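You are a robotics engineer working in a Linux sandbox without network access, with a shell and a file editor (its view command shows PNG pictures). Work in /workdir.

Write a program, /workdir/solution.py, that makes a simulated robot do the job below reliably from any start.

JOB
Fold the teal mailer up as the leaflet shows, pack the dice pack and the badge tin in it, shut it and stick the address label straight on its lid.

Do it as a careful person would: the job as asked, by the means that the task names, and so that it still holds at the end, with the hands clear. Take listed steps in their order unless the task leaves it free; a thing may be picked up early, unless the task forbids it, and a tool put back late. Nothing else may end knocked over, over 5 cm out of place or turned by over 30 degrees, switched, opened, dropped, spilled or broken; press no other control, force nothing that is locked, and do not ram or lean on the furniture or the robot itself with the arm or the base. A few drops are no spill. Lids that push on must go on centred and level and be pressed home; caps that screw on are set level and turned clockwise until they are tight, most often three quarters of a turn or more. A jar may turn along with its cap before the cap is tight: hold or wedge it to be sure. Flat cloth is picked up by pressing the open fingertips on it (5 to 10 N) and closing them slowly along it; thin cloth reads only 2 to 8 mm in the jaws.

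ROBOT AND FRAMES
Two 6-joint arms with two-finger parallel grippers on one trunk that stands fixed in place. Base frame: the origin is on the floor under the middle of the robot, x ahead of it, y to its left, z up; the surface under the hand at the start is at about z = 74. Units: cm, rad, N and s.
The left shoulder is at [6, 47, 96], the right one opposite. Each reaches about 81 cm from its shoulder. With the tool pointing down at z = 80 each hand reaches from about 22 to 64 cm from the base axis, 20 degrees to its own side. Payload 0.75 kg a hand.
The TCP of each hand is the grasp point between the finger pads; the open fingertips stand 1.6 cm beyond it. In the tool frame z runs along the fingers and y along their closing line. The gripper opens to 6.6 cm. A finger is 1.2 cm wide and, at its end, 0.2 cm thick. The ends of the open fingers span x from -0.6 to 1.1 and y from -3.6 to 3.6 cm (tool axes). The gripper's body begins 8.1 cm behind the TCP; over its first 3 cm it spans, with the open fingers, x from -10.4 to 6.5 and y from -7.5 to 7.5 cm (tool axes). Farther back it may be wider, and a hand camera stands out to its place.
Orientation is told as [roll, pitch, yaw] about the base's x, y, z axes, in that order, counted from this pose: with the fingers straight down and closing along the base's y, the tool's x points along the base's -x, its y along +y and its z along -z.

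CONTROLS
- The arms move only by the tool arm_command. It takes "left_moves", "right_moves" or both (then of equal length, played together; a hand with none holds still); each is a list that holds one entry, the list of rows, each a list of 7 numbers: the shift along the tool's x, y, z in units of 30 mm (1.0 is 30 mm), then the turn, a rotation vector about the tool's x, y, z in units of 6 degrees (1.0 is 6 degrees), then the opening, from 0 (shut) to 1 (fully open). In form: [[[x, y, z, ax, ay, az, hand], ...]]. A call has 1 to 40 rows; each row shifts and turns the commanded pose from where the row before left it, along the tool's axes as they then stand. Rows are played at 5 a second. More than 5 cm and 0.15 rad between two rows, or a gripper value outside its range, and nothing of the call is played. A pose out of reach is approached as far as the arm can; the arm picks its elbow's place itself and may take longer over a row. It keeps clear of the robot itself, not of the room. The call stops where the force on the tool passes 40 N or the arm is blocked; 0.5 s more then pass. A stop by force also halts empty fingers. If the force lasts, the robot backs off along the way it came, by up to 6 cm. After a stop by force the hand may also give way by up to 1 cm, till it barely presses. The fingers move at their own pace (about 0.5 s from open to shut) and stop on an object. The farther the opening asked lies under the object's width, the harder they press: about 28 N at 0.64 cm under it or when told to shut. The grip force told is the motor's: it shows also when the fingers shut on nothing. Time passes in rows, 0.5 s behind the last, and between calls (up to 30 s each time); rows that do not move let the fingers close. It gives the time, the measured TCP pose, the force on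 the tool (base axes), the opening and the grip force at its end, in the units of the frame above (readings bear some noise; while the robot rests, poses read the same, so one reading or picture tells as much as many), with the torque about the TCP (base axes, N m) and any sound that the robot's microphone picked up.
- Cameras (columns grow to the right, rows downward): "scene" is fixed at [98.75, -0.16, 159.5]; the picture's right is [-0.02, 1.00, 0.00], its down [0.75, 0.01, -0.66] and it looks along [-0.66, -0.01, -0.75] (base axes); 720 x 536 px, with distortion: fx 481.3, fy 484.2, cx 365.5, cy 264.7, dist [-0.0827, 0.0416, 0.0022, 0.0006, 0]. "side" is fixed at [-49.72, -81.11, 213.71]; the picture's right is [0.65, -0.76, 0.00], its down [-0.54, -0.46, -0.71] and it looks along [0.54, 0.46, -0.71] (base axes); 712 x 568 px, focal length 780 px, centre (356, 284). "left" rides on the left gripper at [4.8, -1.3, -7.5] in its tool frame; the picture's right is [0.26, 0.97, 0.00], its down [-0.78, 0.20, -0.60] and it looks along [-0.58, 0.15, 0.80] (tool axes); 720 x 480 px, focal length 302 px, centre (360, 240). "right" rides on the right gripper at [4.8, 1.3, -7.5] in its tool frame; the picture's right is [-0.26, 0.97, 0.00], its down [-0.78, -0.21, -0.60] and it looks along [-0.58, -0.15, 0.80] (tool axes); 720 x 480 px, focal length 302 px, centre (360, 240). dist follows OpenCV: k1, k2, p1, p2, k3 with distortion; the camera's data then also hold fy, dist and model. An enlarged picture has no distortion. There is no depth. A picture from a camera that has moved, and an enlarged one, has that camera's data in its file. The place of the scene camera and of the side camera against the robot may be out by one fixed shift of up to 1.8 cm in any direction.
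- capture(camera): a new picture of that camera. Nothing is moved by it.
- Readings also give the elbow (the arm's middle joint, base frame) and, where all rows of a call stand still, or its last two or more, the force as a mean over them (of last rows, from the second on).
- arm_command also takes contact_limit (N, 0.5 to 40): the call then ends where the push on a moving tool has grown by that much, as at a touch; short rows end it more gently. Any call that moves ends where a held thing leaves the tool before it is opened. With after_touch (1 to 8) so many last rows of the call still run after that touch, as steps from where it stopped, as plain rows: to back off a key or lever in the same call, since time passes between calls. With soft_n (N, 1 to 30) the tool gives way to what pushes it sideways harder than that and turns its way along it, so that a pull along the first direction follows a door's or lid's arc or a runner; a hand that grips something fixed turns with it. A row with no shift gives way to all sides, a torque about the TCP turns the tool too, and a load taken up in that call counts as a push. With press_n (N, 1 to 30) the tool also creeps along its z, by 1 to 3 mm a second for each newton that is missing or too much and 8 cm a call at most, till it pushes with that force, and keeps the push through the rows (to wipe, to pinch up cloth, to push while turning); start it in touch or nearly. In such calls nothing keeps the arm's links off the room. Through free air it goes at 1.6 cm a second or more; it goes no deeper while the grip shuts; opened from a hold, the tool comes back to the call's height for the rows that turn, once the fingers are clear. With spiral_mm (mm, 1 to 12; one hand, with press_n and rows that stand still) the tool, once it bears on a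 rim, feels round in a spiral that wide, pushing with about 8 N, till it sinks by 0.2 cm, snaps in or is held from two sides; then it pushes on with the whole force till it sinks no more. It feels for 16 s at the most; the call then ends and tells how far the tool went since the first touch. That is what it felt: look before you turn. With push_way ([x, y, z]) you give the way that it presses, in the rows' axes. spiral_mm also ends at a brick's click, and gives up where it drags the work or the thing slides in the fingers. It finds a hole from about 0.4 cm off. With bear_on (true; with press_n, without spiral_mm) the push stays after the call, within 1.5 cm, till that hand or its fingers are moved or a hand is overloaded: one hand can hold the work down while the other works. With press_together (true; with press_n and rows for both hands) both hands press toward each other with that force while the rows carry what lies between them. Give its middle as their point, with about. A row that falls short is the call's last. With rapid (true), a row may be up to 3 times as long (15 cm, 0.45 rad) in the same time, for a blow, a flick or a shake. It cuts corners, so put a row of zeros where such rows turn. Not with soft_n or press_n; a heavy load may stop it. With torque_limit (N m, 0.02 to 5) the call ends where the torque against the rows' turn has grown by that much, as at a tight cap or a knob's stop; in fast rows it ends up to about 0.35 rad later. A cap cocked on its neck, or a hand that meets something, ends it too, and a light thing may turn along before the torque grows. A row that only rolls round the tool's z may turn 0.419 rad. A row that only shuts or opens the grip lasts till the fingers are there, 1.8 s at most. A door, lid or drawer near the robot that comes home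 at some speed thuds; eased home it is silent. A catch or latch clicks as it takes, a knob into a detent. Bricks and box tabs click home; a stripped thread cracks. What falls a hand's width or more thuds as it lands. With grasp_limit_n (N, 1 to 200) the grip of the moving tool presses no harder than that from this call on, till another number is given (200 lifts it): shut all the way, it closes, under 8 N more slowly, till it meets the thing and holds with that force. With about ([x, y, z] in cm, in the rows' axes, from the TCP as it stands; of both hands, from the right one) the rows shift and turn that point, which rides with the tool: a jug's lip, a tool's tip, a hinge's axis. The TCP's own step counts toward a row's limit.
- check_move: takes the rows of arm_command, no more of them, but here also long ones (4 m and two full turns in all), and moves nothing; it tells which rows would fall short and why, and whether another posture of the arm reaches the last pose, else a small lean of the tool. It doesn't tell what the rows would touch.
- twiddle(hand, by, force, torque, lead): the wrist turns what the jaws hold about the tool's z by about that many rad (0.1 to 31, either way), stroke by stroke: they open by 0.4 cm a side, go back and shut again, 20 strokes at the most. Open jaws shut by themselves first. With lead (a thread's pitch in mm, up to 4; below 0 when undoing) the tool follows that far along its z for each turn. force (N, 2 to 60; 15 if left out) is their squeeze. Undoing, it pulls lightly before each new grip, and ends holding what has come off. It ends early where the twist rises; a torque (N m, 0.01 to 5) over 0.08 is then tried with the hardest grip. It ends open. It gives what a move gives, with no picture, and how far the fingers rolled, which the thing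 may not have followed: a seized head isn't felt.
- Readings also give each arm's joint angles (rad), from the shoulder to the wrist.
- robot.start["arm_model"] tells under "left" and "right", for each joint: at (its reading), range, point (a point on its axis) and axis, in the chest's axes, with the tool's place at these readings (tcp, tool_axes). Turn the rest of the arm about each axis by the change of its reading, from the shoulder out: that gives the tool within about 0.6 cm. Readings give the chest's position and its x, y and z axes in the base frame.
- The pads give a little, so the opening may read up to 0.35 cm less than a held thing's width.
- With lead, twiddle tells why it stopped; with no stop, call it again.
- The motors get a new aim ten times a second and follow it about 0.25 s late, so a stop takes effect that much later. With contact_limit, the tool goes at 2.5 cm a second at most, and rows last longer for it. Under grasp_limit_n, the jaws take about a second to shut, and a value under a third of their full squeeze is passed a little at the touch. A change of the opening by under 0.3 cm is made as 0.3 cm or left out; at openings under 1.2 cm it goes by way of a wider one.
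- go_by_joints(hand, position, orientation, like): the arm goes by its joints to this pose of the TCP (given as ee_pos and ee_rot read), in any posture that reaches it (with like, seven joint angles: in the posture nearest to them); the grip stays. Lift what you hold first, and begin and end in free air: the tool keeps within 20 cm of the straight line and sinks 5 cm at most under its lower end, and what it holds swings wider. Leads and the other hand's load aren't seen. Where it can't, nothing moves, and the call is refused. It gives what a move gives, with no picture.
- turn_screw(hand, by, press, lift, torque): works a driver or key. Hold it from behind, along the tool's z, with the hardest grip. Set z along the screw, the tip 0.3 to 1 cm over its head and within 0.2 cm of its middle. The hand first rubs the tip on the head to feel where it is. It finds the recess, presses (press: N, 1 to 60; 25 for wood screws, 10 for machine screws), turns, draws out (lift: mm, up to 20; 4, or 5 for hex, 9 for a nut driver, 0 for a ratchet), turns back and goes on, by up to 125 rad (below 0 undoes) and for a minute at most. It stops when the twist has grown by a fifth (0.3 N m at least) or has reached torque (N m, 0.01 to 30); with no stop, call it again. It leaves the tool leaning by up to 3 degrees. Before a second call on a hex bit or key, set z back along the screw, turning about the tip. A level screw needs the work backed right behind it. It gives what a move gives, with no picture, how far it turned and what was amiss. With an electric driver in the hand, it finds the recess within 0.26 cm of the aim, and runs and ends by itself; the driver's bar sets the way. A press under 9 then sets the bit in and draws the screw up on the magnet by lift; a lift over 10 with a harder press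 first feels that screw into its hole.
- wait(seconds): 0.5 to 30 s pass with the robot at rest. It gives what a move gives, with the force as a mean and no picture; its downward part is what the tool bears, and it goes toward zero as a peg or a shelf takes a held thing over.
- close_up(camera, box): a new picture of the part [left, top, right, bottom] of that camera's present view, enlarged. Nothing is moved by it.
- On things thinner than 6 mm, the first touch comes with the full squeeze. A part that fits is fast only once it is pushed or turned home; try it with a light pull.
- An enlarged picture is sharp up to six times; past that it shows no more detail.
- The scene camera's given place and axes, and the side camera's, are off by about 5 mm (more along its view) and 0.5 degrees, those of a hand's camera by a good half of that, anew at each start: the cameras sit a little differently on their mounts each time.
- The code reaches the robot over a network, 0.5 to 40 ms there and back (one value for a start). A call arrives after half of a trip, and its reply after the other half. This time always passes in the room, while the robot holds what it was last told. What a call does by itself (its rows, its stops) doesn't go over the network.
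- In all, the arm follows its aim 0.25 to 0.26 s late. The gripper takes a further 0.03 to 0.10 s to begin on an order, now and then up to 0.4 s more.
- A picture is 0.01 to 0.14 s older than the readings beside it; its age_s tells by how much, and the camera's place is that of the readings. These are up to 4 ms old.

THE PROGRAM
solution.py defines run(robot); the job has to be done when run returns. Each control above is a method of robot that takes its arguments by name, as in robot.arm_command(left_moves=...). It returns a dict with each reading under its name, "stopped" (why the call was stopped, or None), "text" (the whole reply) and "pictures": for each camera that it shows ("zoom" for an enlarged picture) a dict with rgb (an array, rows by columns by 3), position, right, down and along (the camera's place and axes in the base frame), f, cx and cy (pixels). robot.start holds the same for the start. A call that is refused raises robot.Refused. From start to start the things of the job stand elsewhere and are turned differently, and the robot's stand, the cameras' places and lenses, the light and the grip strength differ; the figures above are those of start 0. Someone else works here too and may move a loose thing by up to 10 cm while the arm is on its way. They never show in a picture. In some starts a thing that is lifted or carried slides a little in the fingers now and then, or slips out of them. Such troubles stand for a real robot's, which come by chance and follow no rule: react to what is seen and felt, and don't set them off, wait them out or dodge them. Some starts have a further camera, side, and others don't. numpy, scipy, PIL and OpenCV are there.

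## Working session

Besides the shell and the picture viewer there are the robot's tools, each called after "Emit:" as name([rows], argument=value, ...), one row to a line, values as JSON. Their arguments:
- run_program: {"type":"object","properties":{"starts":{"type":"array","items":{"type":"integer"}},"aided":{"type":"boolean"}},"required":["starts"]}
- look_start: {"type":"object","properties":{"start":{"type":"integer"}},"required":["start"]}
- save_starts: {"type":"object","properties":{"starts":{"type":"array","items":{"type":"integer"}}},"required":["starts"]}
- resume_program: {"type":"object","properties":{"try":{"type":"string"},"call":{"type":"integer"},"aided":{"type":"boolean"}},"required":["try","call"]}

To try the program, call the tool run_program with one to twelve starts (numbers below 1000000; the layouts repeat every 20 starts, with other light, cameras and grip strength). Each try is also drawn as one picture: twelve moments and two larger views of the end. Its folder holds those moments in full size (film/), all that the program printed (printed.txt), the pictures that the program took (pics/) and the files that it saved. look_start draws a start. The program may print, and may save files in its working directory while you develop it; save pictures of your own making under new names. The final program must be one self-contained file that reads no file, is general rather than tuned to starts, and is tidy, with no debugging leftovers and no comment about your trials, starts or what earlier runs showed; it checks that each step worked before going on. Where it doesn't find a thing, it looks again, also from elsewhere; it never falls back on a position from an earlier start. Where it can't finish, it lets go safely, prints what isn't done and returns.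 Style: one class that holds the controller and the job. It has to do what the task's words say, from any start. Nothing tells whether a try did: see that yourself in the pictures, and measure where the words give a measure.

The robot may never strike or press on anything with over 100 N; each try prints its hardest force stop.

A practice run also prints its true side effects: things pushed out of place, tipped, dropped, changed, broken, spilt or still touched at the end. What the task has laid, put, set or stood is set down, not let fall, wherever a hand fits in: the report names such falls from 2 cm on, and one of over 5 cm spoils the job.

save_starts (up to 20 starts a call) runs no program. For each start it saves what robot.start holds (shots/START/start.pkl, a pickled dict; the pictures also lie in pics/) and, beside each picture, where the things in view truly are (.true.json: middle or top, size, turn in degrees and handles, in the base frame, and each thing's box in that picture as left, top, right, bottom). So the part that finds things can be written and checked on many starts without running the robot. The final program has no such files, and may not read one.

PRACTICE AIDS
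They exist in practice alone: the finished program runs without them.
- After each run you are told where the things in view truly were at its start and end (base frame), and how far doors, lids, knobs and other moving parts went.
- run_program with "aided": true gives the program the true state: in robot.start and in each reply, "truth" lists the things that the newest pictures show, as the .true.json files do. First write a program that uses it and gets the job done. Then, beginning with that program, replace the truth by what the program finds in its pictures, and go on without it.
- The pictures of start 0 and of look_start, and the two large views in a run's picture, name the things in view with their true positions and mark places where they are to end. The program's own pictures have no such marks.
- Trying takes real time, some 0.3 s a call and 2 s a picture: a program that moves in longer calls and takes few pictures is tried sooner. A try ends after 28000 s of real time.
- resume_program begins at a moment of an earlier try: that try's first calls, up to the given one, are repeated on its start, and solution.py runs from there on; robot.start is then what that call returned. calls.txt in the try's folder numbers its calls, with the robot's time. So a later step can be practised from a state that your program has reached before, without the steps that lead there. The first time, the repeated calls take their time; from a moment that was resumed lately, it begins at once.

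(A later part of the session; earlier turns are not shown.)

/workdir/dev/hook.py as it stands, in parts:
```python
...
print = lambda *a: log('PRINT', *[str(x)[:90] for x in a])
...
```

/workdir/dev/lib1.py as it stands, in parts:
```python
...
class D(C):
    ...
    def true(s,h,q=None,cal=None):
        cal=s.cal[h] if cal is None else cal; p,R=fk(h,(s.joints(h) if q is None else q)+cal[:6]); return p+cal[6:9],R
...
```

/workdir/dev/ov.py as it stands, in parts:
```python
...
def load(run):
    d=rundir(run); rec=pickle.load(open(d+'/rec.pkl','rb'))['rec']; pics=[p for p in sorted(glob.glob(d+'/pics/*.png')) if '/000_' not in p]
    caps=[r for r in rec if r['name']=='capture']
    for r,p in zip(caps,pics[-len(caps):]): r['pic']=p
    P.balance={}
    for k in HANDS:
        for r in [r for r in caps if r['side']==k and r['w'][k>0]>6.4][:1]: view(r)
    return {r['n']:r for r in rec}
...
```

```bash
cd /workdir && sed -n 280,446p src/d_job.py
```

```text
        self.wait(2)
        self.leave(side, key(on_side(side, 72, 6.5), lean(side, 15, 15)), key(on_side(side, 55, 7.5), lean(side, 32), .6),
                   key(on_side(side, 48, 15)))
        self.folds[HANDS[side] + ' outer wall'] = 50

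    def crease_side(self, side):
        """Clamps the inner wall right above the wall's top strip and bends the strip's outer crease."""
        self.steady(side)
        self.take_side(side, 72)
        self.go(side, key(on_side(side, 78, 6.15), lean(side, 5, 22), .3, 3, 0),
                key(on_side(side, 80, 6.15), jaw=0, rows=4, finger=0), key(rows=3),
                *[key(on_side(side, angle, 6.15), lean(side, by, 23), rows=4) for angle, by in ((68, -10), (58, -25), (50, -40))])
        self.wait(2)
        self.leave(side, key(R=lean(side, -12, 23)), key(jaw=.4, rows=3), key((side * 12.3, -3, 13), lean(side, 0, 22)))
        self.folds.update({HANDS[side] + ' outer wall': 50, HANDS[side] + ' wall top': 42})

    def roll_side(self, side):
        """One finger curls the inner wall down inside; a low squeeze and a push send its tabs into the slots."""
        bent = self.folds[HANDS[side] + ' wall top'] + self.folds[HANDS[side] + ' inner wall']
        curl = CURL_AGAIN if bent > 70 else CURL
        keys = [key(beside(side, x, z), lean(side, by, back), jaw, 3, inward(side, *push)) for x, z, by, back, jaw, *push in curl]
        self.steady(side)
        self.swing({side: key(keys[0]['at'] + UP * 4, keys[0]['R'], 1, finger=-lower(keys[0]['R']))})
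        self.go(side, *keys, key(rows=2))
        for z in (1.3, 1, .9):
            if self.width(side) > 1.2:
                self.go(side, key(beside(side, 8.6, z), lean(side, 0, 26), .4, 3, 0, finger=0), key(rows=2),
                        key(beside(side, 9, z), jaw=0, rows=5), key(rows=5))
        closed = .5 < self.width(side) < 1.2
        if closed:
            self.go(side, key(beside(side, 9, 1.2), push=-8 * UP, rows=6), key(beside(side, 9, 1), push=-14 * UP, rows=6))
            for _ in range(7):
                if not self.clicked:
                    self.go(side, key(push=self.push[side] - 2 * UP * (self.strain(side) < 29), rows=2), key(rows=6))
        self.go(side, key(self.tip(side), push=0, rows=3), key(jaw=.4, rows=3), key((side * 9, -4, 8.5)))
        if closed:
            self.go(side, key(beside(side, 8.8, 8.5), lean(side, 0, 22, 72), 0), key(beside(side, 8.8, 6.9), rows=3),
                    key(beside(side, 8.8, 6.35), rows=3), key(beside(side, 8.8, 6.2), push=-19 * UP, rows=12))
            self.wait(5)
            self.folds.update({f'{HANDS[side]} {name}': 90 for name in ('outer wall', 'wall top', 'inner wall')})
        self.leave(side, key((side * 9, -3, 10)))

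    def pinch_tuck(self, side):
        """One hand takes the raised lid by its tuck flap."""
        at, R = tuck_grip(side, self.folds['lid'], self.folds['tuck'])
        before = at - R[:, 2] * 6
        self.swing({side: key(before + [side * 16, -7, 0], R, .8)})
        self.go(side, key(before + [side * 8, -2.4, .5]))
        self.pinch(side, at, R, .8, 6)

    def straighten_lid(self):
        """Pushes a lid back that leans forward, where its wing would be in the way of the rising side wall."""
        at = on_panel({'back': 90, 'lid': -8}, 'tuck', 6, 23.3, .8)[0]
        self.swing({RIGHT: key(at + [6, -8, 0], tilt(RIGHT, 55, 18, 15), 0)})
        self.go(RIGHT, key(at + [0, -6, 0]), key(at, push=vec(0, 1.5, 0), rows=12), key(rows=8))
        self.leave(RIGHT, key(at + [0, -4, 0], rows=4), key(at + [6, -8, 0]))
        self.folds['lid'] = 0

    def fold_wing(self, side):
        name = HANDS[side] + ' wing'

        def wing(angle, off=.5, r=3.5, force=0):
            at, Q = on_panel({'back': 89, name: angle}, name, side * (8.22 + r), 16.6, -off)
            return key(at, tilt(side, 55, np.interp(angle, [60, 160], [10, 30]), 15), push=Q[:, 2] * force)

        self.pinch_tuck(-side)
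        self.swing({side: key((side * 19, 3, 13), tilt(side, 55, 10, 15), 0)})
        self.go(side, wing(-20, 2, 7), wing(-10, 1.3),
                *[wing(angle, force=np.interp(angle, [0, 20], [0, 1.6])) for angle in np.linspace(0, 168, 18)])
        self.wait(4)
        self.leave(side, *[wing(angle) for angle in np.linspace(168, 80, 5)[1:]], key(wing(80, 7)['at'] + UP * 2))
        self.unpinch(-side, key((-side * 17, -2, 23)))
        self.folds[name] = 99

    def press_strip(self):
        """The right hand holds the mailer down with a finger laid right across its wall, where a fingertip would dig in."""
        R = tilt(RIGHT, 72, 12)
        self.swing({RIGHT: key((15, -4.5, 12), R, 0)})
        self.go(RIGHT, key((8, -3.8, 8), finger=lower(R)), key((7.6, -3.8, 7), rows=2), key((7.6, -3.8, 6.35), rows=3),
                key(push=-7 * UP, rows=4))

    def release_strip(self):
        self.go(RIGHT, key(push=0, rows=2), key((8, -4, 7.3), rows=3), key((13, -4.5, 9)))

    def crease_tuck(self):
        """Bends the tuck flap square; it springs half way back."""
        self.press_strip()
        self.pinch_tuck(LEFT)
        self.go(LEFT, *[key(*tuck_grip(LEFT, *folds))
                        for folds in np.linspace((self.folds['lid'], self.folds['tuck']), (-8, 88), 12)])
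        self.wait(3)
        self.go(LEFT, key(*tuck_grip(LEFT, -6, 70), push=0), key(*tuck_grip(LEFT, -4, 50)))
        self.unpinch(LEFT, key((-16, -4, 22)))
        self.release_strip()
        self.stand_by(RIGHT)
        self.folds.update({'lid': 1, 'tuck': 45})

    def shut_lid(self):
        """Two fingertips astride the tuck's crease curl it in, lead it behind the front wall and press the lid home."""
        def faces(lid, tuck, r):
            folds = {'back': 89, 'lid': lid + 1, 'tuck': tuck}
            return on_panel(folds, 'lid', -2.5, 21.73 - r, 0)[0], on_panel(folds, 'tuck', -2.5, 21.73 + r, 0)[0]

        def hand(back):
            return lean(LEFT, 6, back, -90)

        def astride(lid, tuck, r):
            on_lid, on_tuck = faces(lid, tuck, r)
            span = on_lid - on_tuck
            R = hand(np.degrees(np.arctan2(span[2], span[1])))
            return key((on_lid + on_tuck) / 2, R, np.linalg.norm(span) / SPAN, 3, 3 * R[:, 2], finger=0)

        near = -np.sign(hand(0)[1, 1])
        first, back = self.folds['lid'] + self.folds['back'] - 90, min(self.folds['lid'], 30)
        lids, tucks = np.linspace(first + 1, min(first + 9, 45), 4), np.linspace(self.folds['tuck'], 112, 4)
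        above = faces(first, tucks[0], 3)[1] + [0, .3, 4]
        self.press_strip()
        self.swing({LEFT: key(above + [-12, -7, 1], hand(45), 1)})
        self.go(LEFT, key(above + [0, -5, 1]), key(above, hand(back + 4), finger=near), key(rows=2),
                *[key(faces(lid, tuck, 3)[1], hand(back - less), jaw, 4, -force * UP) for lid, tuck, less, jaw, force in
                  zip(lids, tucks, (0, 3, 8, 12), (1, 1, .95, .75), (0, 2, 3, 3))], key(rows=2))
        path = np.linspace(lids[-1] + 5, 62, 9)
        self.go(LEFT, *[astride(lid, 128, 3.2) for lid in path if lid < 40], key())
        self.release_strip()
        self.go(LEFT, *[astride(lid, 128, 3.2) for lid in path if lid >= 40], astride(67, 122, 2.9), key(rows=2))
        self.go(LEFT, *[key(faces(lid, 90, 2.6)[0], hand(back), None, 6, -force * UP, -near) for lid, back, force in
                        ((73, 25, 1), (79, 12, 1), (85, 0, 2), (90, -8, 3), (92, -10, 6))])
        self.wait(6)
        self.stand_by(RIGHT)
        self.leave(LEFT, key(faces(88, 90, 2.6)[0]), key((-4, -4, 14)))
        self.folds.update({'lid': 90, 'tuck': 90})

    def press_lid(self):
        """Presses a lid home whose tuck flap is in already."""
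        self.swing({LEFT: key((-6, -3, 15), lean(LEFT, 12), .8)})
        self.go(LEFT, key((0, -2.5, 10)), key((0, -2.5, 6), push=-7 * UP, rows=14))
        self.wait(4)
        self.leave(LEFT, key((0, -2.5, 7), rows=2), key((-4, -4, 14)))
        self.folds.update({'lid': 90, 'tuck': 90})

    # The loose things

    def look_over(self, side, spot, height, floor=0):
        """A view of a spot on the table from above."""
        heading = np.arctan2(spot[1] - SHOULDERS[side][1], spot[0] - SHOULDERS[side][0])
        at, Q = self.in_box((*spot[:2], heading))
        self.swing({side: key(at + Q @ vec(-height * .4, 0, floor + height), Q @ ry(-10) @ DOWN, 1)})
        return self.look(side)

    def seek(self, side, name):
        """Looks for a thing where it was last seen, then from one spot after another, and closes in on it."""
        floor = FEEDER_TOP if name == LABEL else 0
        spots = [(self.places[name], 13)] if name in self.places else []
        for spot, height in spots + [(spot, 22) for spot in SEARCH[side]]:
            for _ in range(3):
                try:
                    met, place = self.find_thing(self.look_over(side, spot, height, floor), name, floor)
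                except RuntimeError:
                    break
                if met < .35:
                    break
                if met > .65 and height < 20 and np.linalg.norm(place[:2] - spot[:2]) < 4:
                    self.places[name] = place
                    return place
                spot, height = place, 13
        raise RuntimeError(f'the {name} is not to be seen')
```

```bash
cd /workdir && cat src/b_motion.py; cat dev/x9.py
```

```text
class MailerPacker:
    """The controller of both arms and the job."""

    def __init__(self, robot):
        self.robot, self.reading = robot, robot.start
        self.box = vec(30, 0, SQUARE)
        self.folds = dict.fromkeys(NAMES[1:], 0.)
        self.places, self.balance, self.sightings, self.locked = {}, {}, [], set()
        self.clicked = self.labelled = False
        self.outlook = LOW_OUTLOOK
        self.cal = {side: CAL_MEAN.copy() for side in HANDS}
        self.sense = {side: np.zeros(6) for side in HANDS}
        self.finger = dict.fromkeys(HANDS, 0)
        self.sent, self.aim, self.push, self.jaw = {}, {}, {}, {}
        for side in HANDS:
            self.take_over(side)

    # Moving

    def call(self, name, **arguments):
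        try:
            reply = getattr(self.robot, name)(**arguments)
        except self.robot.Refused as refusal:
            raise RuntimeError(f'{name} was refused: {refusal}') from None
        if 'left_ee_pos' in reply:
            self.reading = reply
        self.clicked |= 'click' in reply['text']
        return reply

    def wait(self, seconds):
        self.call('wait', seconds=seconds)

    def width(self, side):
        return self.reading[HANDS[side] + '_width']

    def strain(self, side):
        return np.linalg.norm(self.reading[HANDS[side] + '_ft_force'])

    def joints(self, side):
        return np.delete(self.reading[HANDS[side] + '_joint angles'], 2)

    def take_over(self, side):
        """Carries on from where the arm now is."""
        R = Rotation.from_euler('xyz', self.reading[HANDS[side] + '_ee_rot']).as_matrix() @ DOWN
        self.sent[side] = vec(*self.reading[HANDS[side] + '_ee_pos']), R
        self.aim[side], self.push[side] = self.joints(side), np.zeros(3)
        self.jaw[side] = float(np.clip(self.width(side) / SPAN, 0, 1))

    def true_pose(self, side, q, cal):
        tcp, R = arm_chain(side, q + cal[:6])[:2]
        return tcp + cal[6:9], R

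    def tool(self, side, q):
        """TCP and tool axes in the mailer's frame."""
        tcp, R = self.true_pose(side, q, self.cal[side])
        origin, B = box_frame(self.box)
        return B.T @ (tcp - origin), B.T @ R

    def tip(self, side):
        """Where the leading fingertip has got to."""
        tcp, R = self.tool(side, self.joints(side))
        return tcp + R @ fingertip(self.width(side) / SPAN, self.finger[side])

    def goal(self, side):
        """Where the leading fingertip was sent, and the tool's axes there."""
        tcp, R = self.tool(side, self.aim[side])
        return tcp + R @ fingertip(self.jaw[side], self.finger[side]), R

    def solve(self, side, tcp, R, near=None):
        """Joint angles for a pose in the mailer's frame; at the end of a joint's range the tool turns a little."""
        origin, B = box_frame(self.box)
        tip, R = origin + B @ (tcp + R @ TIP) - self.cal[side][6:9], B @ R
        offsets = self.cal[side][:6]
        q = arm_joints(side, tip - R @ TIP, R)
        if near is not None:
            q -= 2 * np.pi * np.round((q - offsets - near) / (2 * np.pi))

        def residuals(q):
            at, Q = arm_chain(side, q)[:2]
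            return np.r_[(at + Q @ TIP - tip) * 2, turn_vector(R.T @ Q)]

        low, high = Q_LOW + offsets, Q_HIGH + offsets
        if (q < low).any() or (q > high).any():
            q = least_squares(residuals, np.clip(q, low + .01, high - .01), bounds=(low, high), max_nfev=30).x
            if np.linalg.norm(residuals(q)) > .3:
                raise RuntimeError(f'the {HANDS[side]} hand cannot reach {np.round(tcp, 1)}')
        return q - offsets

    def trace(self, side, keys, pace):
        """Straight steps through the waypoints: joints, opening, push and the finger that pushes."""
        tcp, R = self.tool(side, self.aim[side])
        q, jaw, push, finger, steps = self.aim[side], self.jaw[side], self.push[side], self.finger[side], []
        for waypoint in keys:
            finger = waypoint.get('finger', finger)
            at = tcp + R @ fingertip(jaw, finger)
            shift = waypoint.get('at', at) - at
            spin = turn_vector(R.T @ waypoint.get('R', R))
            opens, grows = waypoint.get('jaw', jaw) - jaw, waypoint.get('push', push) - push
            count = int(np.ceil(max(np.linalg.norm(shift) / pace, np.linalg.norm(spin) / .1,
                                    np.linalg.norm(grows * [1, 1, .4]) / 2.5, waypoint['rows'])))
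            for _ in range(count):
                at, R, jaw, push = at + shift / count, R @ turn(spin / count), jaw + opens / count, push + grows / count
                tcp = at - R @ fingertip(jaw, finger)
                q = self.solve(side, tcp, R, q)
                steps.append((q, jaw, push.round(6), finger))
        return steps

    def lead(self, side, steps):
        """The poses to command, so that sag, friction and the push leave the soft joints on their steps."""
        poses = []
        for q, jaw, push, finger in steps:
            self.sense[side] = np.clip(self.sense[side] + (q - self.aim[side]) / .002, -1, 1)
            self.aim[side], self.jaw[side], self.push[side], self.finger[side] = q, jaw, push, finger
            tcp, R, axes, places = arm_chain(side, q + self.cal[side][:6])
            load = np.cross(axes, tcp + R @ fingertip(jaw, finger) - places) @ box_frame(self.box)[1] @ push / 100
            weight = gravity_torque(side, q)
            friction = (FRICTION + LOAD_FRICTION * np.abs(weight)) * self.sense[side]
            poses.append((*arm_chain(side, q - SAG * weight + friction + load / STIFFNESS)[:2], jaw))
        return poses

    def jump(self, side, tcp, R, like):
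        """Commands a pose outright, so that the commanded pose is known again."""
        self.call('go_by_joints', hand=HANDS[side], position=tcp.tolist(), like=np.insert(like, 2, 0).tolist(),
                  orientation=Rotation.from_matrix(R @ DOWN).as_euler('xyz').tolist())
        self.sent[side] = tcp, R

    def send(self, poses):
        """Commands equally many poses of one hand or both; returns those that a harmless stop left over."""
        rows, aims = {side: [] for side in poses}, []
        for i, ends in enumerate(zip(*poses.values())):
            legs = {side: (*self.sent[side], *end) for side, end in zip(poses, ends)}
            count = int(np.ceil(max(max(np.linalg.norm(to - at) / 4.8, np.linalg.norm(turn_vector(R.T @ Q)) / .14, 1)
                                    for at, R, to, Q, _ in legs.values())))
            aims += [i] * count
            for side, (at, R, to, Q, jaw) in legs.items():
                spin = turn_vector(R.T @ Q) / count
                rows[side] += [np.r_[(to - at) @ R @ turn(spin * j) / count / 3, np.degrees(spin) / 6,
                                     np.clip(jaw, 0, 1)].tolist() for j in range(count)]
                self.sent[side] = to, Q
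        for first in range(0, len(aims), 40):
            reply = self.call('arm_command', **{HANDS[side] + '_moves': [rows[side][first:first + 40]] for side in rows})
            let_go = re.search(r'row (\d+) \((\w+) hand\): the held thing left', reply['stopped'] or '')
            if let_go and self.jaw[RIGHT if let_go[2] == 'right' else LEFT] > .1:
                i = aims[min(first + int(let_go[1]), len(aims) - 1)]
                rest = {side: poses[side][i:] if side in poses else [(*self.sent[side], self.jaw[side])] * (aims[-1] + 1 - i)
                        for side in HANDS}
                for side in HANDS:
                    self.jump(side, *rest[side][0][:2], self.joints(side))
                return rest
            if reply['stopped'] or 'out of reach' in reply['text']:
                raise RuntimeError(f"the arm stopped: {reply['stopped'] or 'out of reach'}")

    def play(self, steps):
        """Plays the steps of one hand or both; raises where the arms did not follow."""
        count = max(map(len, steps.values()))
        poses = {side: self.lead(side, path + path[-1:] * (count - len(path))) for side, path in steps.items()}
        for _ in range(count + 2):
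            poses = poses and self.send(poses)
        if any(np.abs(self.joints(side) - self.aim[side]).max() > .8 for side in steps):
            raise RuntimeError('an arm took another posture')

    def move(self, keys, pace=2.5):
        self.play({side: self.trace(side, waypoints, pace) for side, waypoints in keys.items()})

    def go(self, side, *keys, pace=2.5):
        self.move({side: keys}, pace)

    def swing(self, goals):
        """Takes the hands through free air, joint by joint, to one waypoint each."""
        steps = {}
        for side, goal in goals.items():
            jaw, finger = goal.get('jaw', self.jaw[side]), goal.get('finger', 0)
            q = self.solve(side, goal['at'] - goal['R'] @ fingertip(jaw, finger), goal['R'])
            count = int(np.abs(q - self.aim[side]).max() / .07) + 1
            steps[side] = [(q, jaw, np.zeros(3), finger) for q in np.linspace(self.aim[side], q, count + 1)[1:]]
        self.play(steps)

    def squared(self):
        """Turns directions meant for a mailer that lies square to the robot into the mailer's frame."""
        return turn([0, 0, SQUARE - self.box[2]])

    def in_box(self, place):
        """Middle and axes, in the mailer's frame, of a place (x, y, turn) on the table."""
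        origin, B = box_frame(self.box)
        at, R = box_frame(place)
        return B.T @ (at - origin), B.T @ R

    def holds(self, side):
        return self.push[side].any()

    def stand_by(self, *sides):
        """Brings the hands to the place from which they look at the mailer."""
        Q = self.squared()
        (x, y, z), by = self.outlook
        self.swing({side: key(Q @ vec(side * x, y, z), Q @ lean(side, by, 3), 1) for side in sides})

    def leave(self, side, *keys):
        """Takes a hand's push off and leads it away through the waypoints."""
        self.go(side, key(push=0, rows=2), *keys)
        self.stand_by(side)

    def park(self):
        for side in HANDS:
            tcp = vec(32, -26 * side, 101)
            self.jump(side, tcp, DOWN, arm_joints(side, tcp, DOWN))
            self.take_over(side)
            self.sent[side] = tcp, DOWN

    def withdraw(self):
        """Takes every push off, opens both hands, draws them back along their fingers and parks them."""
        for side in HANDS:
            self.take_over(side)
            with suppress(RuntimeError):
                self.jump(side, self.sent[side][0] + UP * .7, self.sent[side][1], self.joints(side))
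        for side, hand in HANDS.items():
            at, R = self.sent[side]
            jaw = min(1, self.jaw[side] + .2)
            clear = np.clip(TABLE + 26 - (at - R[:, 2] * 6)[2], 0, 12)
            rows = [[0, 0, 0, 0, 0, 0, jaw]] * 4 + [[0, 0, -.4, 0, 0, 0, jaw]] * 5
            rows += [[*map(float, R[2] * clear / 15), 0, 0, 0, jaw]] * 5
            self.call('arm_command', **{hand + '_moves': [rows]})
        self.park()


_play = Dev.play
def _shut(s):
    s.shut_lid(); s.survey({'lid': (-10, 94), 'tuck': (-20, 110)})
Dev.shut = _shut
Dev.label_truth = lambda s, a=0: (np.round(s.T['teal mailer']['centre'], 1).tolist(), s.T['teal mailer']['yaw'])
```

```bash
cd /workdir && cat src/a_base.py
```

```text
"""Folds the teal mailer, packs the dice pack and the badge tin, shuts it and labels its lid.

The work is laid out in the mailer's frame: X along the front wall to the robot's right, Y toward the lid,
Z up from the table (cm, degrees, N). The hand cameras first calibrate both arms on the flat blank; from then
on a hinged model of the blank is fitted to their pictures to follow the mailer and to check every fold.
"""
import re
from contextlib import suppress

import cv2
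import numpy as np
from scipy.ndimage import map_coordinates
from scipy.optimize import least_squares
from scipy.spatial.transform import Rotation

LEFT, RIGHT = -1, 1
HANDS = {LEFT: 'left', RIGHT: 'right'}
UP = np.array([0, 0, 1.])
DOWN = np.diag([-1., 1, -1])
TABLE = 74.
SQUARE = -np.pi / 2

SHOULDERS = {side: np.array([6., -47 * side, 96]) for side in HANDS}
UPPER_ARM, FOREARM, ELBOW_OFFSET = np.hypot(30, 6), 30., np.arctan2(6, 30)
FLANGE = np.array([[0, 0, 1.], [0, 1, 0], [-1, 0, 0]])
Q_LOW = np.array([-3., -1.78, .52, -3, -1.8, -3])
Q_HIGH = np.array([3., 1.18, 3.07, 3, 2.16, 3])
STIFFNESS = np.array([43, 265, 227, 10, 37, 10.])
SAG = np.array([0, .0028, .0016, .013, 0, 0])
FRICTION = np.array([.0023, .0025, .001, .0033, .0033, .002])
LOAD_FRICTION = np.array([0, .00145, .0017, 0, 0, 0])
TIP, SPAN = np.array([.31, 0, 1.6]), 6.6
HAND_CORNERS = np.array([(x, y * side, z) for side in HANDS for x, y, z in
                         ((-10.4, 2.3, -8.1), (6.5, 2.8, -7.4), (0, 7.7, -8.1), (-2.4, 5.6, -5.1), (2.3, 5.6, -5.1))])
FINGER_CORNERS = np.array([(x, y, z) for xs, ys, z in (((-.18, .8), (0, .3), 1.6), ((-2.4, 2.3), (0, 2.3), -5.1))
                           for x in xs for y in ys])
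FINGER_HUE = np.array([1.02, 1, .91])
PLATFORM, LEAFLET = (18, 83.3), np.array([63, -8, 91.])
FOCAL, CENTRE = 302.1, np.array([359.5, 239.5])

# Calibration of one arm: six joint offsets, a shift of its base, a shift and a turn of its camera.
CAL_MEAN = np.r_[np.radians([1, 0, 0, -3.5, 1, 0]), np.zeros(9)]
CAL_SPREAD = np.r_[np.radians([1.5, .7, .7, 3, 1.2, 2]), [.5] * 3, [.25] * 3, [.006] * 3]


def vec(*values):
    return np.array(values, float)


def unit(v):
    return np.asarray(v, float) / np.linalg.norm(v)


def turn(rotvec):
    return cv2.Rodrigues(np.asarray(rotvec, float))[0]


def turn_vector(R):
    return Rotation.from_matrix(R).as_rotvec()


def rx(degrees):
    return turn([np.radians(degrees), 0, 0])


def ry(degrees):
    return turn([0, np.radians(degrees), 0])


def rz(degrees):
    return turn([0, 0, np.radians(degrees)])


def lean(side, inward, back=0, roll=0):
    """Tool axes: the tip leans inward and toward the lid; at roll 0 the jaws close along X."""
    return ry(side * inward) @ rx(back) @ rz(90 - side * roll) @ DOWN


def tilt(side, by, azimuth, roll=0):
    """Tool axes: the tip leans by an angle toward an azimuth counted from inward toward the lid."""
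    a = np.radians(azimuth)
    return turn(np.radians(by) * vec(np.sin(a), side * np.cos(a), 0)) @ rz(90 - side * roll) @ DOWN


def lower(R):
    """Which finger's tip is the lower one."""
    return -np.sign(R[2, 1])


def fingertip(opening, finger):
    return TIP + [0, finger * (opening * SPAN / 2 + .1), 0]


def key(at=None, R=None, jaw=None, rows=1, push=None, finger=None):
    """A waypoint of a fingertip (finger 0: midway between both); what is left out stays as it is."""
    given = dict(at=at, R=R, jaw=jaw, rows=rows, push=push, finger=finger)
    return {name: np.array(value, float) if name == 'at' else value for name, value in given.items() if value is not None}


def arm_chain(side, q):
    """TCP, tool axes, and the joints' axes and places in the base frame."""
    shoulder = SHOULDERS[side]
    waist = turn([0, 0, side * q[0]])
    upper = waist @ turn([0, q[1], 0])
    fore = upper @ turn([0, q[2] - np.pi / 2, 0])
    rolled = fore @ turn([side * q[3], 0, 0])
    hand = rolled @ turn([0, q[4], 0])
    elbow = shoulder + upper @ [6, 0, 30]
    wrist = elbow + fore[:, 0] * FOREARM
    axes = np.array([side * UP, waist[:, 1], waist[:, 1], side * fore[:, 0], rolled[:, 1], side * hand[:, 0]])
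    places = np.array([shoulder, shoulder, elbow, wrist, wrist, wrist])
    return wrist + hand[:, 0] * 20, hand @ turn([side * q[5], 0, 0]) @ FLANGE, axes, places


def arm_joints(side, tcp, R):
    """Joint angles for a TCP pose; beyond its reach the arm is stretched toward it."""
    w = tcp - 20 * R[:, 2] - SHOULDERS[side]
    cosine = np.clip((w @ w - UPPER_ARM ** 2 - FOREARM ** 2) / (2 * UPPER_ARM * FOREARM), -1, 1)
    heading, bend = np.arctan2(w[1], w[0]), np.arccos(cosine)
    rise = np.arctan2(np.hypot(w[0], w[1]), w[2]) - np.arctan2(FOREARM * np.sin(bend), UPPER_ARM + FOREARM * cosine)
    M = (turn([0, 0, heading]) @ turn([0, rise + bend - np.pi / 2, 0])).T @ R @ FLANGE.T
    return vec(side * heading, rise - ELBOW_OFFSET, bend + ELBOW_OFFSET, side * np.arctan2(M[1, 0], -M[2, 0]),
               np.arccos(np.clip(M[0, 0], -1, 1)), side * np.arctan2(M[0, 1], M[0, 2]))


def gravity_torque(side, q):
    tcp, R, axes, places = arm_chain(side, q)
    masses = [((places[1] + places[2]) / 2, .8, 2), ((places[2] + places[3]) / 2, .9, 3),
              (tcp - R[:, 2] * 11 - R[:, 0] * 2.5, .9, 6)]
    return sum((np.cross(axes, at - places) @ -UP) * .098 * kg * (np.arange(6) < joints) for at, kg, joints in masses)


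def blank_panels():
    """The flat blank: name -> (parent, point on the crease, crease axis, outline counter-clockwise)."""
    def mirrored(half):
        return half + [(-x, y) for x, y in half[::-1]]

    def flipped(half):
        return [(x, -y) for x, y in half[::-1]]

    panels = {
        'base': (None, None, None, mirrored([(9.33, -5.4), (9.33, 5.4)])),
        'front': ('base', (0, -5.4), (-1, 0, 0), mirrored([(.5, -10.4), (1, -11.28), (9, -11.28), (9, -5.4)])),
        'back': ('base', (0, 5.4), (1, 0, 0), mirrored([(9, 5.4), (9, 11.29)])),
        'lid': ('back', (0, 11.29), (1, 0, 0), mirrored([(8.22, 11.29), (8.22, 21.73)])),
        'tuck': ('lid', (0, 21.73), (1, 0, 0), mirrored([(7.67, 21.73), (7.67, 25), (7.4, 26), (6.67, 26.73), (5.67, 27)]))}
    ear = [(9, 5.74), (13.45, 5.74), (13.9, 6.1), (13.9, 9.5), (11.3, 10.95), (9, 11.05)]
    tabbed = [(21.57, 1.9), (21.92, 2), (21.92, 3.75), (21.57, 3.85), (21.57, 4.8), (15.92, 5.06)]
    wing = [(8.22, 11.4), (9.32, 11.87), (10.44, 12.56), (11.9, 14.11), (13.14, 16.02), (13.14, 19.3), (8.22, 21.06)]
    for side, hand in HANDS.items():
        for name, parent, crease, outline in (
                ('front ear', 'front', 9, flipped(ear)), ('back ear', 'back', 9, ear), ('wing', 'lid', 8.22, wing),
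                ('outer wall', 'base', 9.33, [(9.33, -5.51), (15.23, -5.51), (15.23, 5.51), (9.33, 5.51)]),
                ('wall top', hand + ' outer wall', 15.23, [(15.23, -5.08), (15.92, -5.08), (15.92, 5.08), (15.23, 5.08)]),
                ('inner wall', hand + ' wall top', 15.92, flipped(tabbed) + tabbed)):
            panels[f'{hand} {name}'] = (parent, (side * crease, 0), (0, -side, 0), [(side * x, y) for x, y in outline][::side])
    return panels


PANELS = blank_panels()
NAMES = list(PANELS)
CARD = .3


def panel_frames(folds):
    """Turn and shift of every panel from its place in the flat blank, for crease angles by name."""
    turns, shifts = [np.eye(3)], [np.zeros(3)]
    for name in NAMES[1:]:
        parent, point, axis, _ = PANELS[name]
        R, t = turns[NAMES.index(parent)], shifts[NAMES.index(parent)]
        Q, p = turn(np.radians(folds.get(name, 0)) * vec(*axis)), vec(*point, CARD / 2)
        turns.append(R @ Q)
        shifts.append(t + R @ (p - Q @ p))
    return np.array(turns), np.array(shifts)


def on_panel(folds, name, x, y, z=CARD / 2):
    """Where a point of the flat blank lies under the given folds, and how its panel is turned."""
    turns, shifts = panel_frames(folds)
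    i = NAMES.index(name)
    return shifts[i] + turns[i] @ [x, y, z], turns[i]


def blank_chart():
    """A picture of the flat blank, 20 px per cm, that holds each panel's number and -1 beside the card."""
    chart = np.full((1200, 1200), -1, np.int32)
    for i, name in enumerate(NAMES):
        cv2.fillPoly(chart, [np.round((np.array(PANELS[name][3]) + 30) * 20).astype(np.int32)], i)
    return chart


CHART = blank_chart()


def panel_at(points):
    cell = np.clip(np.round((points[..., :2] + 30) * 20), 0, 1199).astype(int)
    return CHART[cell[..., 1], cell[..., 0]]


def rim_points(outline, gap):
    """Points along a counter-clockwise outline, and the outward normals there."""
    points, normals = [], []
    for a, b in zip(np.array(outline, float), np.roll(outline, -1, 0)):
        count = int(np.linalg.norm(b - a) / gap)
        for u in (np.arange(count) + .5) / max(count, 1):
            points.append([*(a + (b - a) * u), 0])
            normals.append(unit([b[1] - a[1], a[0] - b[0], 0]))
    return np.array(points), np.array(normals)


def blank_rims():
    rims = [rim_points(PANELS[name][3], .5) for name in NAMES]
    points, normals = (np.vstack(part) for part in zip(*rims))
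    panel = np.concatenate([np.full(len(rim[0]), i) for i, rim in enumerate(rims)])
    return points, normals, panel, panel_at(points + normals * .1) < 0


RIM, RIM_NORMAL, RIM_PANEL, RIM_CUT = blank_rims()


def finger_rims():
    """Points on the outline of the open fingers as a hand camera sees them, and the outline's direction."""
    points, directions = [], []
    for finger in (1, -1):
        a, b, c = vec(-.176, 3.338, 1.588), vec(.803, 3.338, 1.588), vec(.803, 3.612, 1.588)
        for start, end, steps in ((a, b, np.linspace(.2, .8, 8)), (a + [-1.05, .282, -3], a, np.linspace(0, .9, 10)),
                                  (c, c + [.538, .975, -2.5], np.linspace(.12, 1, 10))):
            points += [(start + (end - start) * u) * [1, finger, 1] for u in steps]
            directions += [unit(end - start) * [finger, 1, finger]] * len(steps)
    return np.array(points), np.array(directions)


FINGER_RIM, FINGER_WAY = finger_rims()
GRID = np.mgrid[8:720:16, 8:480:16].reshape(2, -1).T.astype(float)


def project(points, eye, axes):
    """Pixels and depths of points for a hand camera."""
    d = (points - eye) @ axes
    depth = np.maximum(d[..., 2], .5)
    return d[..., :2] / depth[..., None] * FOCAL + CENTRE, depth


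def rays(pixels, axes):
    return np.c_[(pixels - CENTRE) / FOCAL, np.ones(len(pixels))] @ axes.T


def across(pixels, ahead):
    """Unit normals of the picture lines from pixels to ahead."""
    t = ahead - pixels
    return np.c_[-t[:, 1], t[:, 0]] / (np.linalg.norm(t, axis=1)[:, None] + 1e-9)


def sample(image, pixels, outside=0.):
    return map_coordinates(image, [pixels[..., 1], pixels[..., 0]], order=1, cval=outside)


def find_edges(image, pixels, normals, reach, hidden):
    """Looks along each normal, reach pixels either way, for the best fall in the image: its place and size."""
    step = np.maximum(reach / 16, .4)[:, None]
    offsets, half = step * np.arange(-16, 17), np.maximum(step, 1.2)

    def along(image, offsets, outside=0.):
        return sample(image, pixels[:, None] + normals[:, None] * offsets[..., None], outside)

    fall = np.clip(along(image, offsets - half) - along(image, offsets + half), 0, None)
    fall *= (along(hidden, offsets, 1.) < .1) & (np.abs(offsets) <= np.maximum(reach, 2.5)[:, None])
    best = (fall * (1 - .02 * np.abs(np.arange(-16, 17)))).argmax(1)
    weight = fall * (np.abs(offsets - offsets[np.arange(len(best)), best, None]) <= 1.7 * half)
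    shift = (weight * offsets).sum(1) / (weight.sum(1) + 1e-9)
    return pixels + normals * shift[:, None], fall.max(1)


def box_frame(pose):
    return vec(pose[0], pose[1], TABLE), turn([0, 0, pose[2]])


def soften(residuals, scale):
    """Residuals whose squares grow only slowly past the scale, so that stray edges count for little."""
    return np.sign(residuals) * scale * np.sqrt(np.log1p((residuals / scale) ** 2))


def prism(outline, low, high):
    return np.array([(x, y, z) for x, y in outline for z in (low, high)], float)


def oblong(length, width):
    return [(x * length / 2, y * width / 2) for x in (-1, 1) for y in (-1, 1)]


DICE, TIN, LABEL, HELD_LABEL = 'dice pack', 'badge tin', 'address label', 'held label'
FEEDER_TOP, LID_TOP = 7.5, 6.1
SHAPES = {DICE: prism(oblong(5.4, 3.7), 0, 1.8),
          TIN: prism([(2.35 * np.cos(a), 2.35 * np.sin(a)) for a in np.arange(20) * np.pi / 10], .7, 1.7),
          LABEL: prism(oblong(8, 7), 0, 0),
          HELD_LABEL: np.array([(4, -3.5, .2), (4, 3.5, -.5), (0, 3.5, -1.3), (-3.75, 3.4, -2.7), (-3.9, -3.45, -1.4)])}
TURNS = {DICE: (0, 90), TIN: (0,), LABEL: (0, 90), HELD_LABEL: (0, 90, 180, 270)}


def colour_masks(image, name):
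    """Where a picture has a thing's colour, from loose to strict."""
    red, green, blue = image.transpose(2, 0, 1)
    if name == DICE:
        return [(np.minimum(red, blue) - green) / (image.max(2) + 25) > level for level in (.04, .09)]
    if name == TIN:
        return [(np.minimum(red, 1.25 * green) - blue) / (red + 25) > level for level in (.45, .52, .6)]
    return [blue > level for level in (90, 120, 150, 180, 205, 230)]


# Places on the table for the stages of the work, and the hand poses (tip, tilt, azimuth, roll) for calibrating.
FOR_LID, FOR_BACK, FOR_FRONT, FOR_REST = (32, 2), (35, 2), (42, 1), (37.2, 2.5)
FOR_SIDE = {LEFT: (38.5, 1), RIGHT: (38.5, 9)}
FIRST_LOOKS = (((13, 4, 17), 15, 30, 0), ((12, -2, 9), 10, 0, -60), ((13, 8, 10), 10, 60, 60),
               ((15, 4, 13), 35, 80, -10), ((12, 8, 13), 30, -50, -90))
SECOND_LOOKS = (((15, -5, 15), 40, 5, 0), ((14, 10, 8), 25, 0, 20), ((17, 14, 9), 50, -5, -30), ((12, 12, 14), 25, 10, 100))
LOW_OUTLOOK, HIGH_OUTLOOK = ((15, -7, 16), 40), ((19, -4, 22), 58)
SEARCH = {LEFT: ((42, 36), (55, 32), (30, 32), (55, 45), (36, 48), (33, 20), (54, 20)),
          RIGHT: ((46, -42), (35, -38), (56, -38), (36, -55), (52, -54))}
SPARE_SPOTS = ((36, 36), (46, 36), (56, 35), (63, 33), (25, 30))
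DISC = np.array([(x, y, 0) for x in np.arange(-5, 5.1, .2) for y in np.arange(-5, 5.1, .2) if np.hypot(x, y) < 5])

# The fingertip that curls an inner wall down (x, z, lean, lean back, opening, push): at first, and once it has been bent.
CURL = ((14.5, 10, 20, 16, 1, 0, 0), (11, 9.8, 20, 16, 1, .5, 0), (8, 9, 18, 20, 1, .8, -.3), (6, 7.5, 16, 23, 1, .5, -.8),
        (4.8, 5.8, 14, 25, 1, 0, -1.5), (4.6, 3.8, 12, 26, .95, -.7, -2), (5.3, 2.2, 8, 26, .78, -1.5, -1.5),
        (6.5, 1.5, 3, 26, .55, -1, 0))
CURL_AGAIN = ((14, 8.5, 48, 0, 1, 0, 0), (9.5, 8.5, 48, 0, 1, .5, 0), (7, 8, 46, 5, .72, 1, 0), (5.8, 6.4, 25, 18, .68, .5, -1),
              (5.2, 3.8, 12, 25, .78, -.5, -2)) + CURL[-2:]
LABEL_SPOT = vec(1.8, -.3, LID_TOP)
LABEL_CORNER = vec(2.9, -2.6, 0)


def beside(side, x, z):
    """A point in the plane in which the side walls are worked, x out from the middle."""
    return vec(side * x, -1, z)


def inward(side, x, z):
    return vec(-side * x, 0, z)


def on_side(side, angle, r):
    """A point r from the crease along a side wall that stands at an angle."""
    return beside(side, 9.33 + r * np.cos(np.radians(angle)), CARD / 2 + r * np.sin(np.radians(angle)))


def on_wall(end, x, angle, r):
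    """A point r from the crease along the front (end -1) or back wall (end 1), and the way that folds it on."""
    cosine, sine = np.cos(np.radians(angle)), np.sin(np.radians(angle))
    return vec(x, end * (5.4 + r * cosine), CARD / 2 + r * sine), vec(0, -end * sine, cosine)


def tuck_grip(side, lid, tuck):
    """Fingertip and tool axes of a hand pinching the tuck flap from beyond its edge."""
    at, _ = on_panel({'back': 90, 'lid': lid, 'tuck': tuck}, 'tuck', side * 2.5, 23.85)
    return at, rx(lid + tuck) @ (lean(RIGHT, 20, 0, 90) if side == RIGHT else lean(LEFT, 12, 0, -90))


def flap_grip(folds, name, x, y, yaw):
    """Fingertip and tool axes of the left hand pinching a flap by its faces."""
    at, Q = on_panel(folds, name, x, y)
    return at, Q @ rz(yaw) @ np.array([[0, 0, 1.], [1, 0, 0], [0, 1, 0]])
```

```bash
cd /workdir && ls runs | tail -22; for r in runs/086_*; do echo $r; grep -i "lid" $r/log.txt | tail -2 | cut -c1-260; done; cat dev/hook.py
```

```text
080_start45
080_start46
080_start47
080_start59
081_start47
082_start17
083_start17
084_start17
085_start17
086_start43
086_start48
086_start49
086_start50
086_start51
086_start52
086_start53
086_start54
087_start43
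088_start43
089_start43
090_start43
091_start43
runs/086_start43
runs/086_start48
== 13 shutting the lid @311 t=856 cpu=75
333 STOP row 4 (left hand): the held thing left the tool; the commanded p shut_lid<next_step<shut
runs/086_start49
== 13 shutting the lid @309 t=848 cpu=77
331 STOP row 4 (left hand): the held thing left the tool; the commanded p shut_lid<next_step<shut
runs/086_start50
== 13 shutting the lid @324 t=888 cpu=74
346 STOP row 3 (left hand): the held thing left the tool; the commanded p shut_lid<next_step<shut
runs/086_start51
== 13 shutting the lid @368 t=941 cpu=78
390 STOP row 5 (left hand): the held thing left the tool; the commanded p shut_lid<next_step<shut
runs/086_start52
== 13 shutting the lid @320 t=852 cpu=75
342 STOP row 6 (left hand): the held thing left the tool; the commanded p shut_lid<next_step<shut
runs/086_start53
== 13 shutting the lid @331 t=878 cpu=80
353 STOP row 5 (left hand): the held thing left the tool; the commanded p shut_lid<next_step<shut
runs/086_start54
== 13 shutting the lid @316 t=833 cpu=72


# ---- development wrapper (never in the final build)
import base64, copy, pickle, time, traceback, inspect
LOG = open('log.txt', 'w')
def log(*a):
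    LOG.write(' '.join(str(np.round(x, 1).tolist()) if isinstance(x, (np.ndarray, float, list)) else str(x) for x in a).replace(',', '').replace('-0.0', '0') + '\n'); LOG.flush()
print = lambda *a: log('PRINT', *[str(x)[:90] for x in a])
def short(n): return ''.join(w[0] for w in {'front': 'front wall', 'back': 'back wall', 'tuck': 'tuck flap'}.get(n, n.replace(' wing', ' lid wing')).split())
AB = {short(n): n for n in NAMES[1:]}
KEEP = ('balance', 'labelled', 'outlook', 'locked', 'box', 'folds', 'places', 'clicked', 'cal', 'sense', 'finger', 'sent', 'aim', 'push', 'jaw', 'gauge', 'T', 'TF', 'shown')
class Dev(MailerPacker):
    n = 0; gauge = None; fmax = 0
    def __init__(s, robot):
        s.T = {}; s.TF = {}; s.shown = {}; s.rec = []; s.marks = {}; s.pics = 0; s.t0 = time.process_time()
        super().__init__(robot)
        if STATE:
            s.__dict__.update(pickle.loads(base64.b64decode(STATE))); s.sightings = [1, 2]
    def state(s): return copy.deepcopy({k: getattr(s, k) for k in KEEP} | {'n': s.n})
    def where(s): return '<'.join([f.function for f in inspect.stack(0) if f.function not in ('call', 'play', 'move', 'go', '<lambda>', 'insist', 'send', '<module>', 'where', 'wrapped', 'run')][:3])
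    def call(s, name, **a):
        r = super().call(name, **a); s.n += 1
        for t in r.get('truth', []):
            s.T[t['name']] = t
            if 'now' in t: s.TF[AB.get(''.join(w[0] for w in t['name'][12:].split()), t['name'])] = t['now']
        if 'click' in r['text']: log(s.n, 'CLICK', s.where())
        elif 'heard' in r['text']: log(s.n, [l for l in r['text'].split('\n') if 'heard' in l], s.where())
        if r['stopped']: log(s.n, 'STOP', r['stopped'][11:75], s.where())
        s.rec.append(dict(n=s.n, name=name, where=s.where(), t=s.reading['clock'], w=[s.width(k) for k in HANDS], F=[s.reading[h + '_ft_force'] for h in HANDS.values()], tip=[s.tip(k) for k in HANDS], goal=[s.goal(k)[0] for k in HANDS]))
        return r
    def play(s, steps):
        names = {f.function for f in inspect.stack(0)}
        if not PEEK or PEEK[0] not in names or names & {'swing', 'leave', 'press_strip', 'pin', 'steady'}: return super().play(steps)
        n = PEEK[1]
        for i in range(0, max(map(len, steps.values())), n):
            part = {k: p[i:i + n] for k, p in steps.items() if p[i:i + n]}; old = dict(s.TF); super().play(part); m = s.n
            for cam in PEEK[2:]: s.call('capture', camera=cam)
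            log(m, *[x for k in part for x in ('LR'[k > 0], s.tip(k), s.tip(k) - s.goal(k)[0], '%.2f' % s.width(k), vec(*s.reading[HANDS[k] + '_ft_force']).round().astype(int))], *['%s=%.0f' % (short(k), v) for k, v in s.TF.items() if abs(v - old.get(k, 0)) > 1.5], s.label_truth())
    def label_truth(s, always=0):
        t, b = s.T.get(LABEL), s.true_box()
        if not always and 'label' not in PEEK[0] or t is None: return ''
        o, B = box_frame(b); return vec(*(B.T @ (t['centre'] - o) - LABEL_SPOT), (t['yaw'] - np.degrees(b[2]) + 90) % 180 - 90)
    def true_box(s):
        m = s.T.get('teal mailer')
        return None if m is None else vec(*m['centre'][:2], np.radians(m['yaw']))
    def look(s, side):
        v = super().look(side)
        s.rec[-1].update(locked=set(s.locked), side=side, q=v['q'], cal=copy.deepcopy(s.cal), box=s.box.copy(), folds=dict(s.folds), TF=dict(s.TF), T=copy.deepcopy({k: t for k, t in s.T.items() if 'now' not in t}), gauge=s.gauge)
        return v
    def fit_arms(s, sightings):
        g = super().fit_arms(sightings); b = s.true_box()
        if b is not None: s.gauge = s.box - b
        log(s.n, 'cal agree %.2f' % g, 'edges', [int(v['edges'][4].sum()) for v in sightings[-1][1]], 'box', s.box * [1, 1, 57.3], 'gauge', None if b is None else s.gauge * [1, 1, 57.3])
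        if VERBOSE:
            for k in HANDS: log('   ', np.degrees(s.cal[k][:6]), s.cal[k][6:12] * 10, np.degrees(s.cal[k][12:]))
        return g
    def fit_card(s, views, *a):
        r = super().fit_card(views, *a); s.quality = (int(r[2].sum()), int(100 * r[2].sum() / max(1, len(r[2]))), int(100 * s.outline_error(views, r[0], r[1]))); return r
    def survey(s, scan=None):
        try: super().survey(scan)
        finally:
            s.marks['s%d' % s.n] = s.state()
            s.rec[-1].update(scan=scan, after=(s.box.copy(), dict(s.folds))); b = s.true_box()
            out = []
            for k, v in s.folds.items():
                t = s.TF.get(k, np.nan if b is None else 0); old = s.shown.get(k, (0, 0))
                if k in (scan or {}) or abs(v - old[0]) > 5 or abs(t - old[1]) > 5: out.append('%s %.0f/%.0f' % (short(k), v, t)); s.shown[k] = (v, t)
            log(s.n, s.rec[-3]['where'].split('<')[-1][:12] if len(s.rec) > 2 else '', s.box * [1, 1, 57.3] if b is None or s.gauge is None else (s.box - b - s.gauge) * [1, 1, 57.3], *s.quality, '|', *out)
    def find_thing(s, view, name, floor):
        met, p = super().find_thing(view, name, floor); t = s.T.get(name); s.rec[-1].update(thing=name, floor=floor)
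        e = '' if p is None else p * [1, 1, 57.3] if t is None or s.gauge is None else vec(*(p[:2] - t['centre'][:2] - s.gauge[:2]), 0 if name == TIN else (np.degrees(p[2]) - t['yaw'] + 90) % 180 - 90)
        log(s.n, ' ', name.split()[-1], 'met %.2f' % met, e); return met, p
    def see_label(s, *a):
        m, Q = super().see_label(*a); log(s.n, 'label off', (m - LABEL_SPOT)[:2], float(np.degrees(Q[1, 0])), 'true', s.label_truth(1)); return m, Q
    def clutter(s, spot):
        c = super().clutter(spot); log(s.n, 'clutter', spot, '%.3f' % c); return c
    def stages(s):
        def wrap(i, name, f):
            def wrapped():
                s.marks[i] = s.state(); log(f'== {i} {name} @{s.n} t={s.reading["clock"]:.0f} cpu={time.process_time() - s.t0:.0f}')
                f()
            return name, wrapped
        return [wrap(i, *st) for i, st in enumerate(super().stages())][FIRST:LAST + 1]
    def withdraw(s):
        s.marks.setdefault('w%d' % s.n, s.state()); s.marks.setdefault(LAST + 1, s.state()); super().withdraw()
def run(robot):
    d = Dev(robot)
    try: d.run()
    except Exception: log('EXC', traceback.format_exc()[-700:])
    finally:
        log('END', d.n, 't', d.reading['clock']); pickle.dump(dict(rec=d.rec, marks=d.marks), open('rec.pkl', 'wb'))
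```

```bash
cd /workdir && python3 - <<'E'
import pickle,glob
for r in sorted(glob.glob('runs/08[06]_*')):
    d=pickle.load(open(r+'/rec.pkl','rb'))
    rec=[x for x in d['rec'] if 'TF' in x]
    sh=d['marks'].get(14)
    print(r[5:], 'after shut', sh and {k:round(sh['TF'].get(k,0)) for k in ('lid','tuck','back','left wing','right wing','front')}, 'end', {k:round(rec[-1]['TF'].get(k,0)) for k in ('lid','tuck')})
E
ls runs/086_start48; cat runs/086_start48/*.txt | tail -3 | cut -c1-300; cat shots/0/*.json 2>/dev/null | head -0; python3 -c "
import json;d=json.load(open([f for f in __import__('glob').glob('/workdir/shots/*/pics/*scene*.true.json')+__import__('glob').glob('/workdir/shots/*/*scene*.true.json')][0]))
for t in (d if isinstance(d,list) else d.get('things',d)):
    if 'lid' in t['name'] or 'tuck' in t['name'] or t['name']=='teal mailer': print(t)"
```

```text
080_start40 after shut {'lid': 92, 'tuck': 88, 'back': 91, 'left wing': 100, 'right wing': 100, 'front': 89} end {'lid': 92, 'tuck': 88}
080_start41 after shut {'lid': 92, 'tuck': 88, 'back': 91, 'left wing': 100, 'right wing': 100, 'front': 89} end {'lid': 92, 'tuck': 88}
080_start42 after shut {'lid': 91, 'tuck': 88, 'back': 91, 'left wing': 100, 'right wing': 100, 'front': 89} end {'lid': 92, 'tuck': 88}
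080_start44 after shut {'lid': 91, 'tuck': 88, 'back': 91, 'left wing': 100, 'right wing': 100, 'front': 89} end {'lid': 92, 'tuck': 88}
080_start45 after shut {'lid': 91, 'tuck': 88, 'back': 91, 'left wing': 100, 'right wing': 100, 'front': 89} end {'lid': 92, 'tuck': 88}
080_start46 after shut {'lid': 92, 'tuck': 88, 'back': 91, 'left wing': 100, 'right wing': 100, 'front': 89} end {'lid': 92, 'tuck': 88}
080_start47 after shut None end {'lid': -1, 'tuck': 47}
080_start59 after shut {'lid': 92, 'tuck': 88, 'back': 91, 'left wing': 100, 'right wing': 100, 'front': 89} end {'lid': 92, 'tuck': 88}
086_start43 after shut None end {'lid': 8, 'tuck': 0}
086_start48 after shut {'lid': 91, 'tuck': 88, 'back': 91, 'left wing': 100, 'right wing': 100, 'front': 89} end {'lid': 92, 'tuck': 88}
086_start49 after shut {'lid': 91, 'tuck': 88, 'back': 91, 'left wing': 100, 'right wing': 100, 'front': 89} end {'lid': 92, 'tuck': 88}
086_start50 after shut {'lid': 91, 'tuck': 88, 'back': 91, 'left wing': 100, 'right wing': 100, 'front': 89} end {'lid': 92, 'tuck': 88}
086_start51 after shut {'lid': 92, 'tuck': 88, 'back': 91, 'left wing': 100, 'right wing': 100, 'front': 89} end {'lid': 92, 'tuck': 88}
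086_start52 after shut {'lid': 91, 'tuck': 88, 'back': 91, 'left wing': 100, 'right wing': 100, 'front': 89} end {'lid': 92, 'tuck': 88}
086_start53 after shut {'lid': 92, 'tuck': 88, 'back': 91, 'left wing': 100, 'right wing': 100, 'front': 89} end {'lid': 92, 'tuck': 88}
086_start54 after shut {'lid': 92, 'tuck': 88, 'back': 91, 'left wing': 100, 'right wing': 100, 'front': 89} end {'lid': 92, 'tuck': 88}
calls.txt
film
film.png
log.txt
pics
printed.txt
rec.pkl
solution.py
374 label off [-0.2 -0.1] -0.7 true [-0.2 0.2 -0.1 0.0]
PRINT The mailer is folded packed shut and labelled.
END 380 t 1082.4
{'name': 'teal mailer', 'centre': [28.5, 1.1, 74.1], 'size': [18.6, 10.8, 0.3], 'yaw': -72.0, 'tilt': 0, 'foot_top_z': [74.0, 74.3], 'box': [287, 242, 386, 289]}
{'name': 'teal mailer left lid wing', 'centre': [41.0, 16.1, 74.1], 'handles': [[41.4, 18.4, 74.1]], 'moves': 'turns', 'axis': [0.95, 0.31, 0.0], 'pivot': [41.5, 14.0, 74.1], 'now': 0.0, 'shut_open': [90.0, 0.0], 'box': [329, 306, 365, 339]}
```

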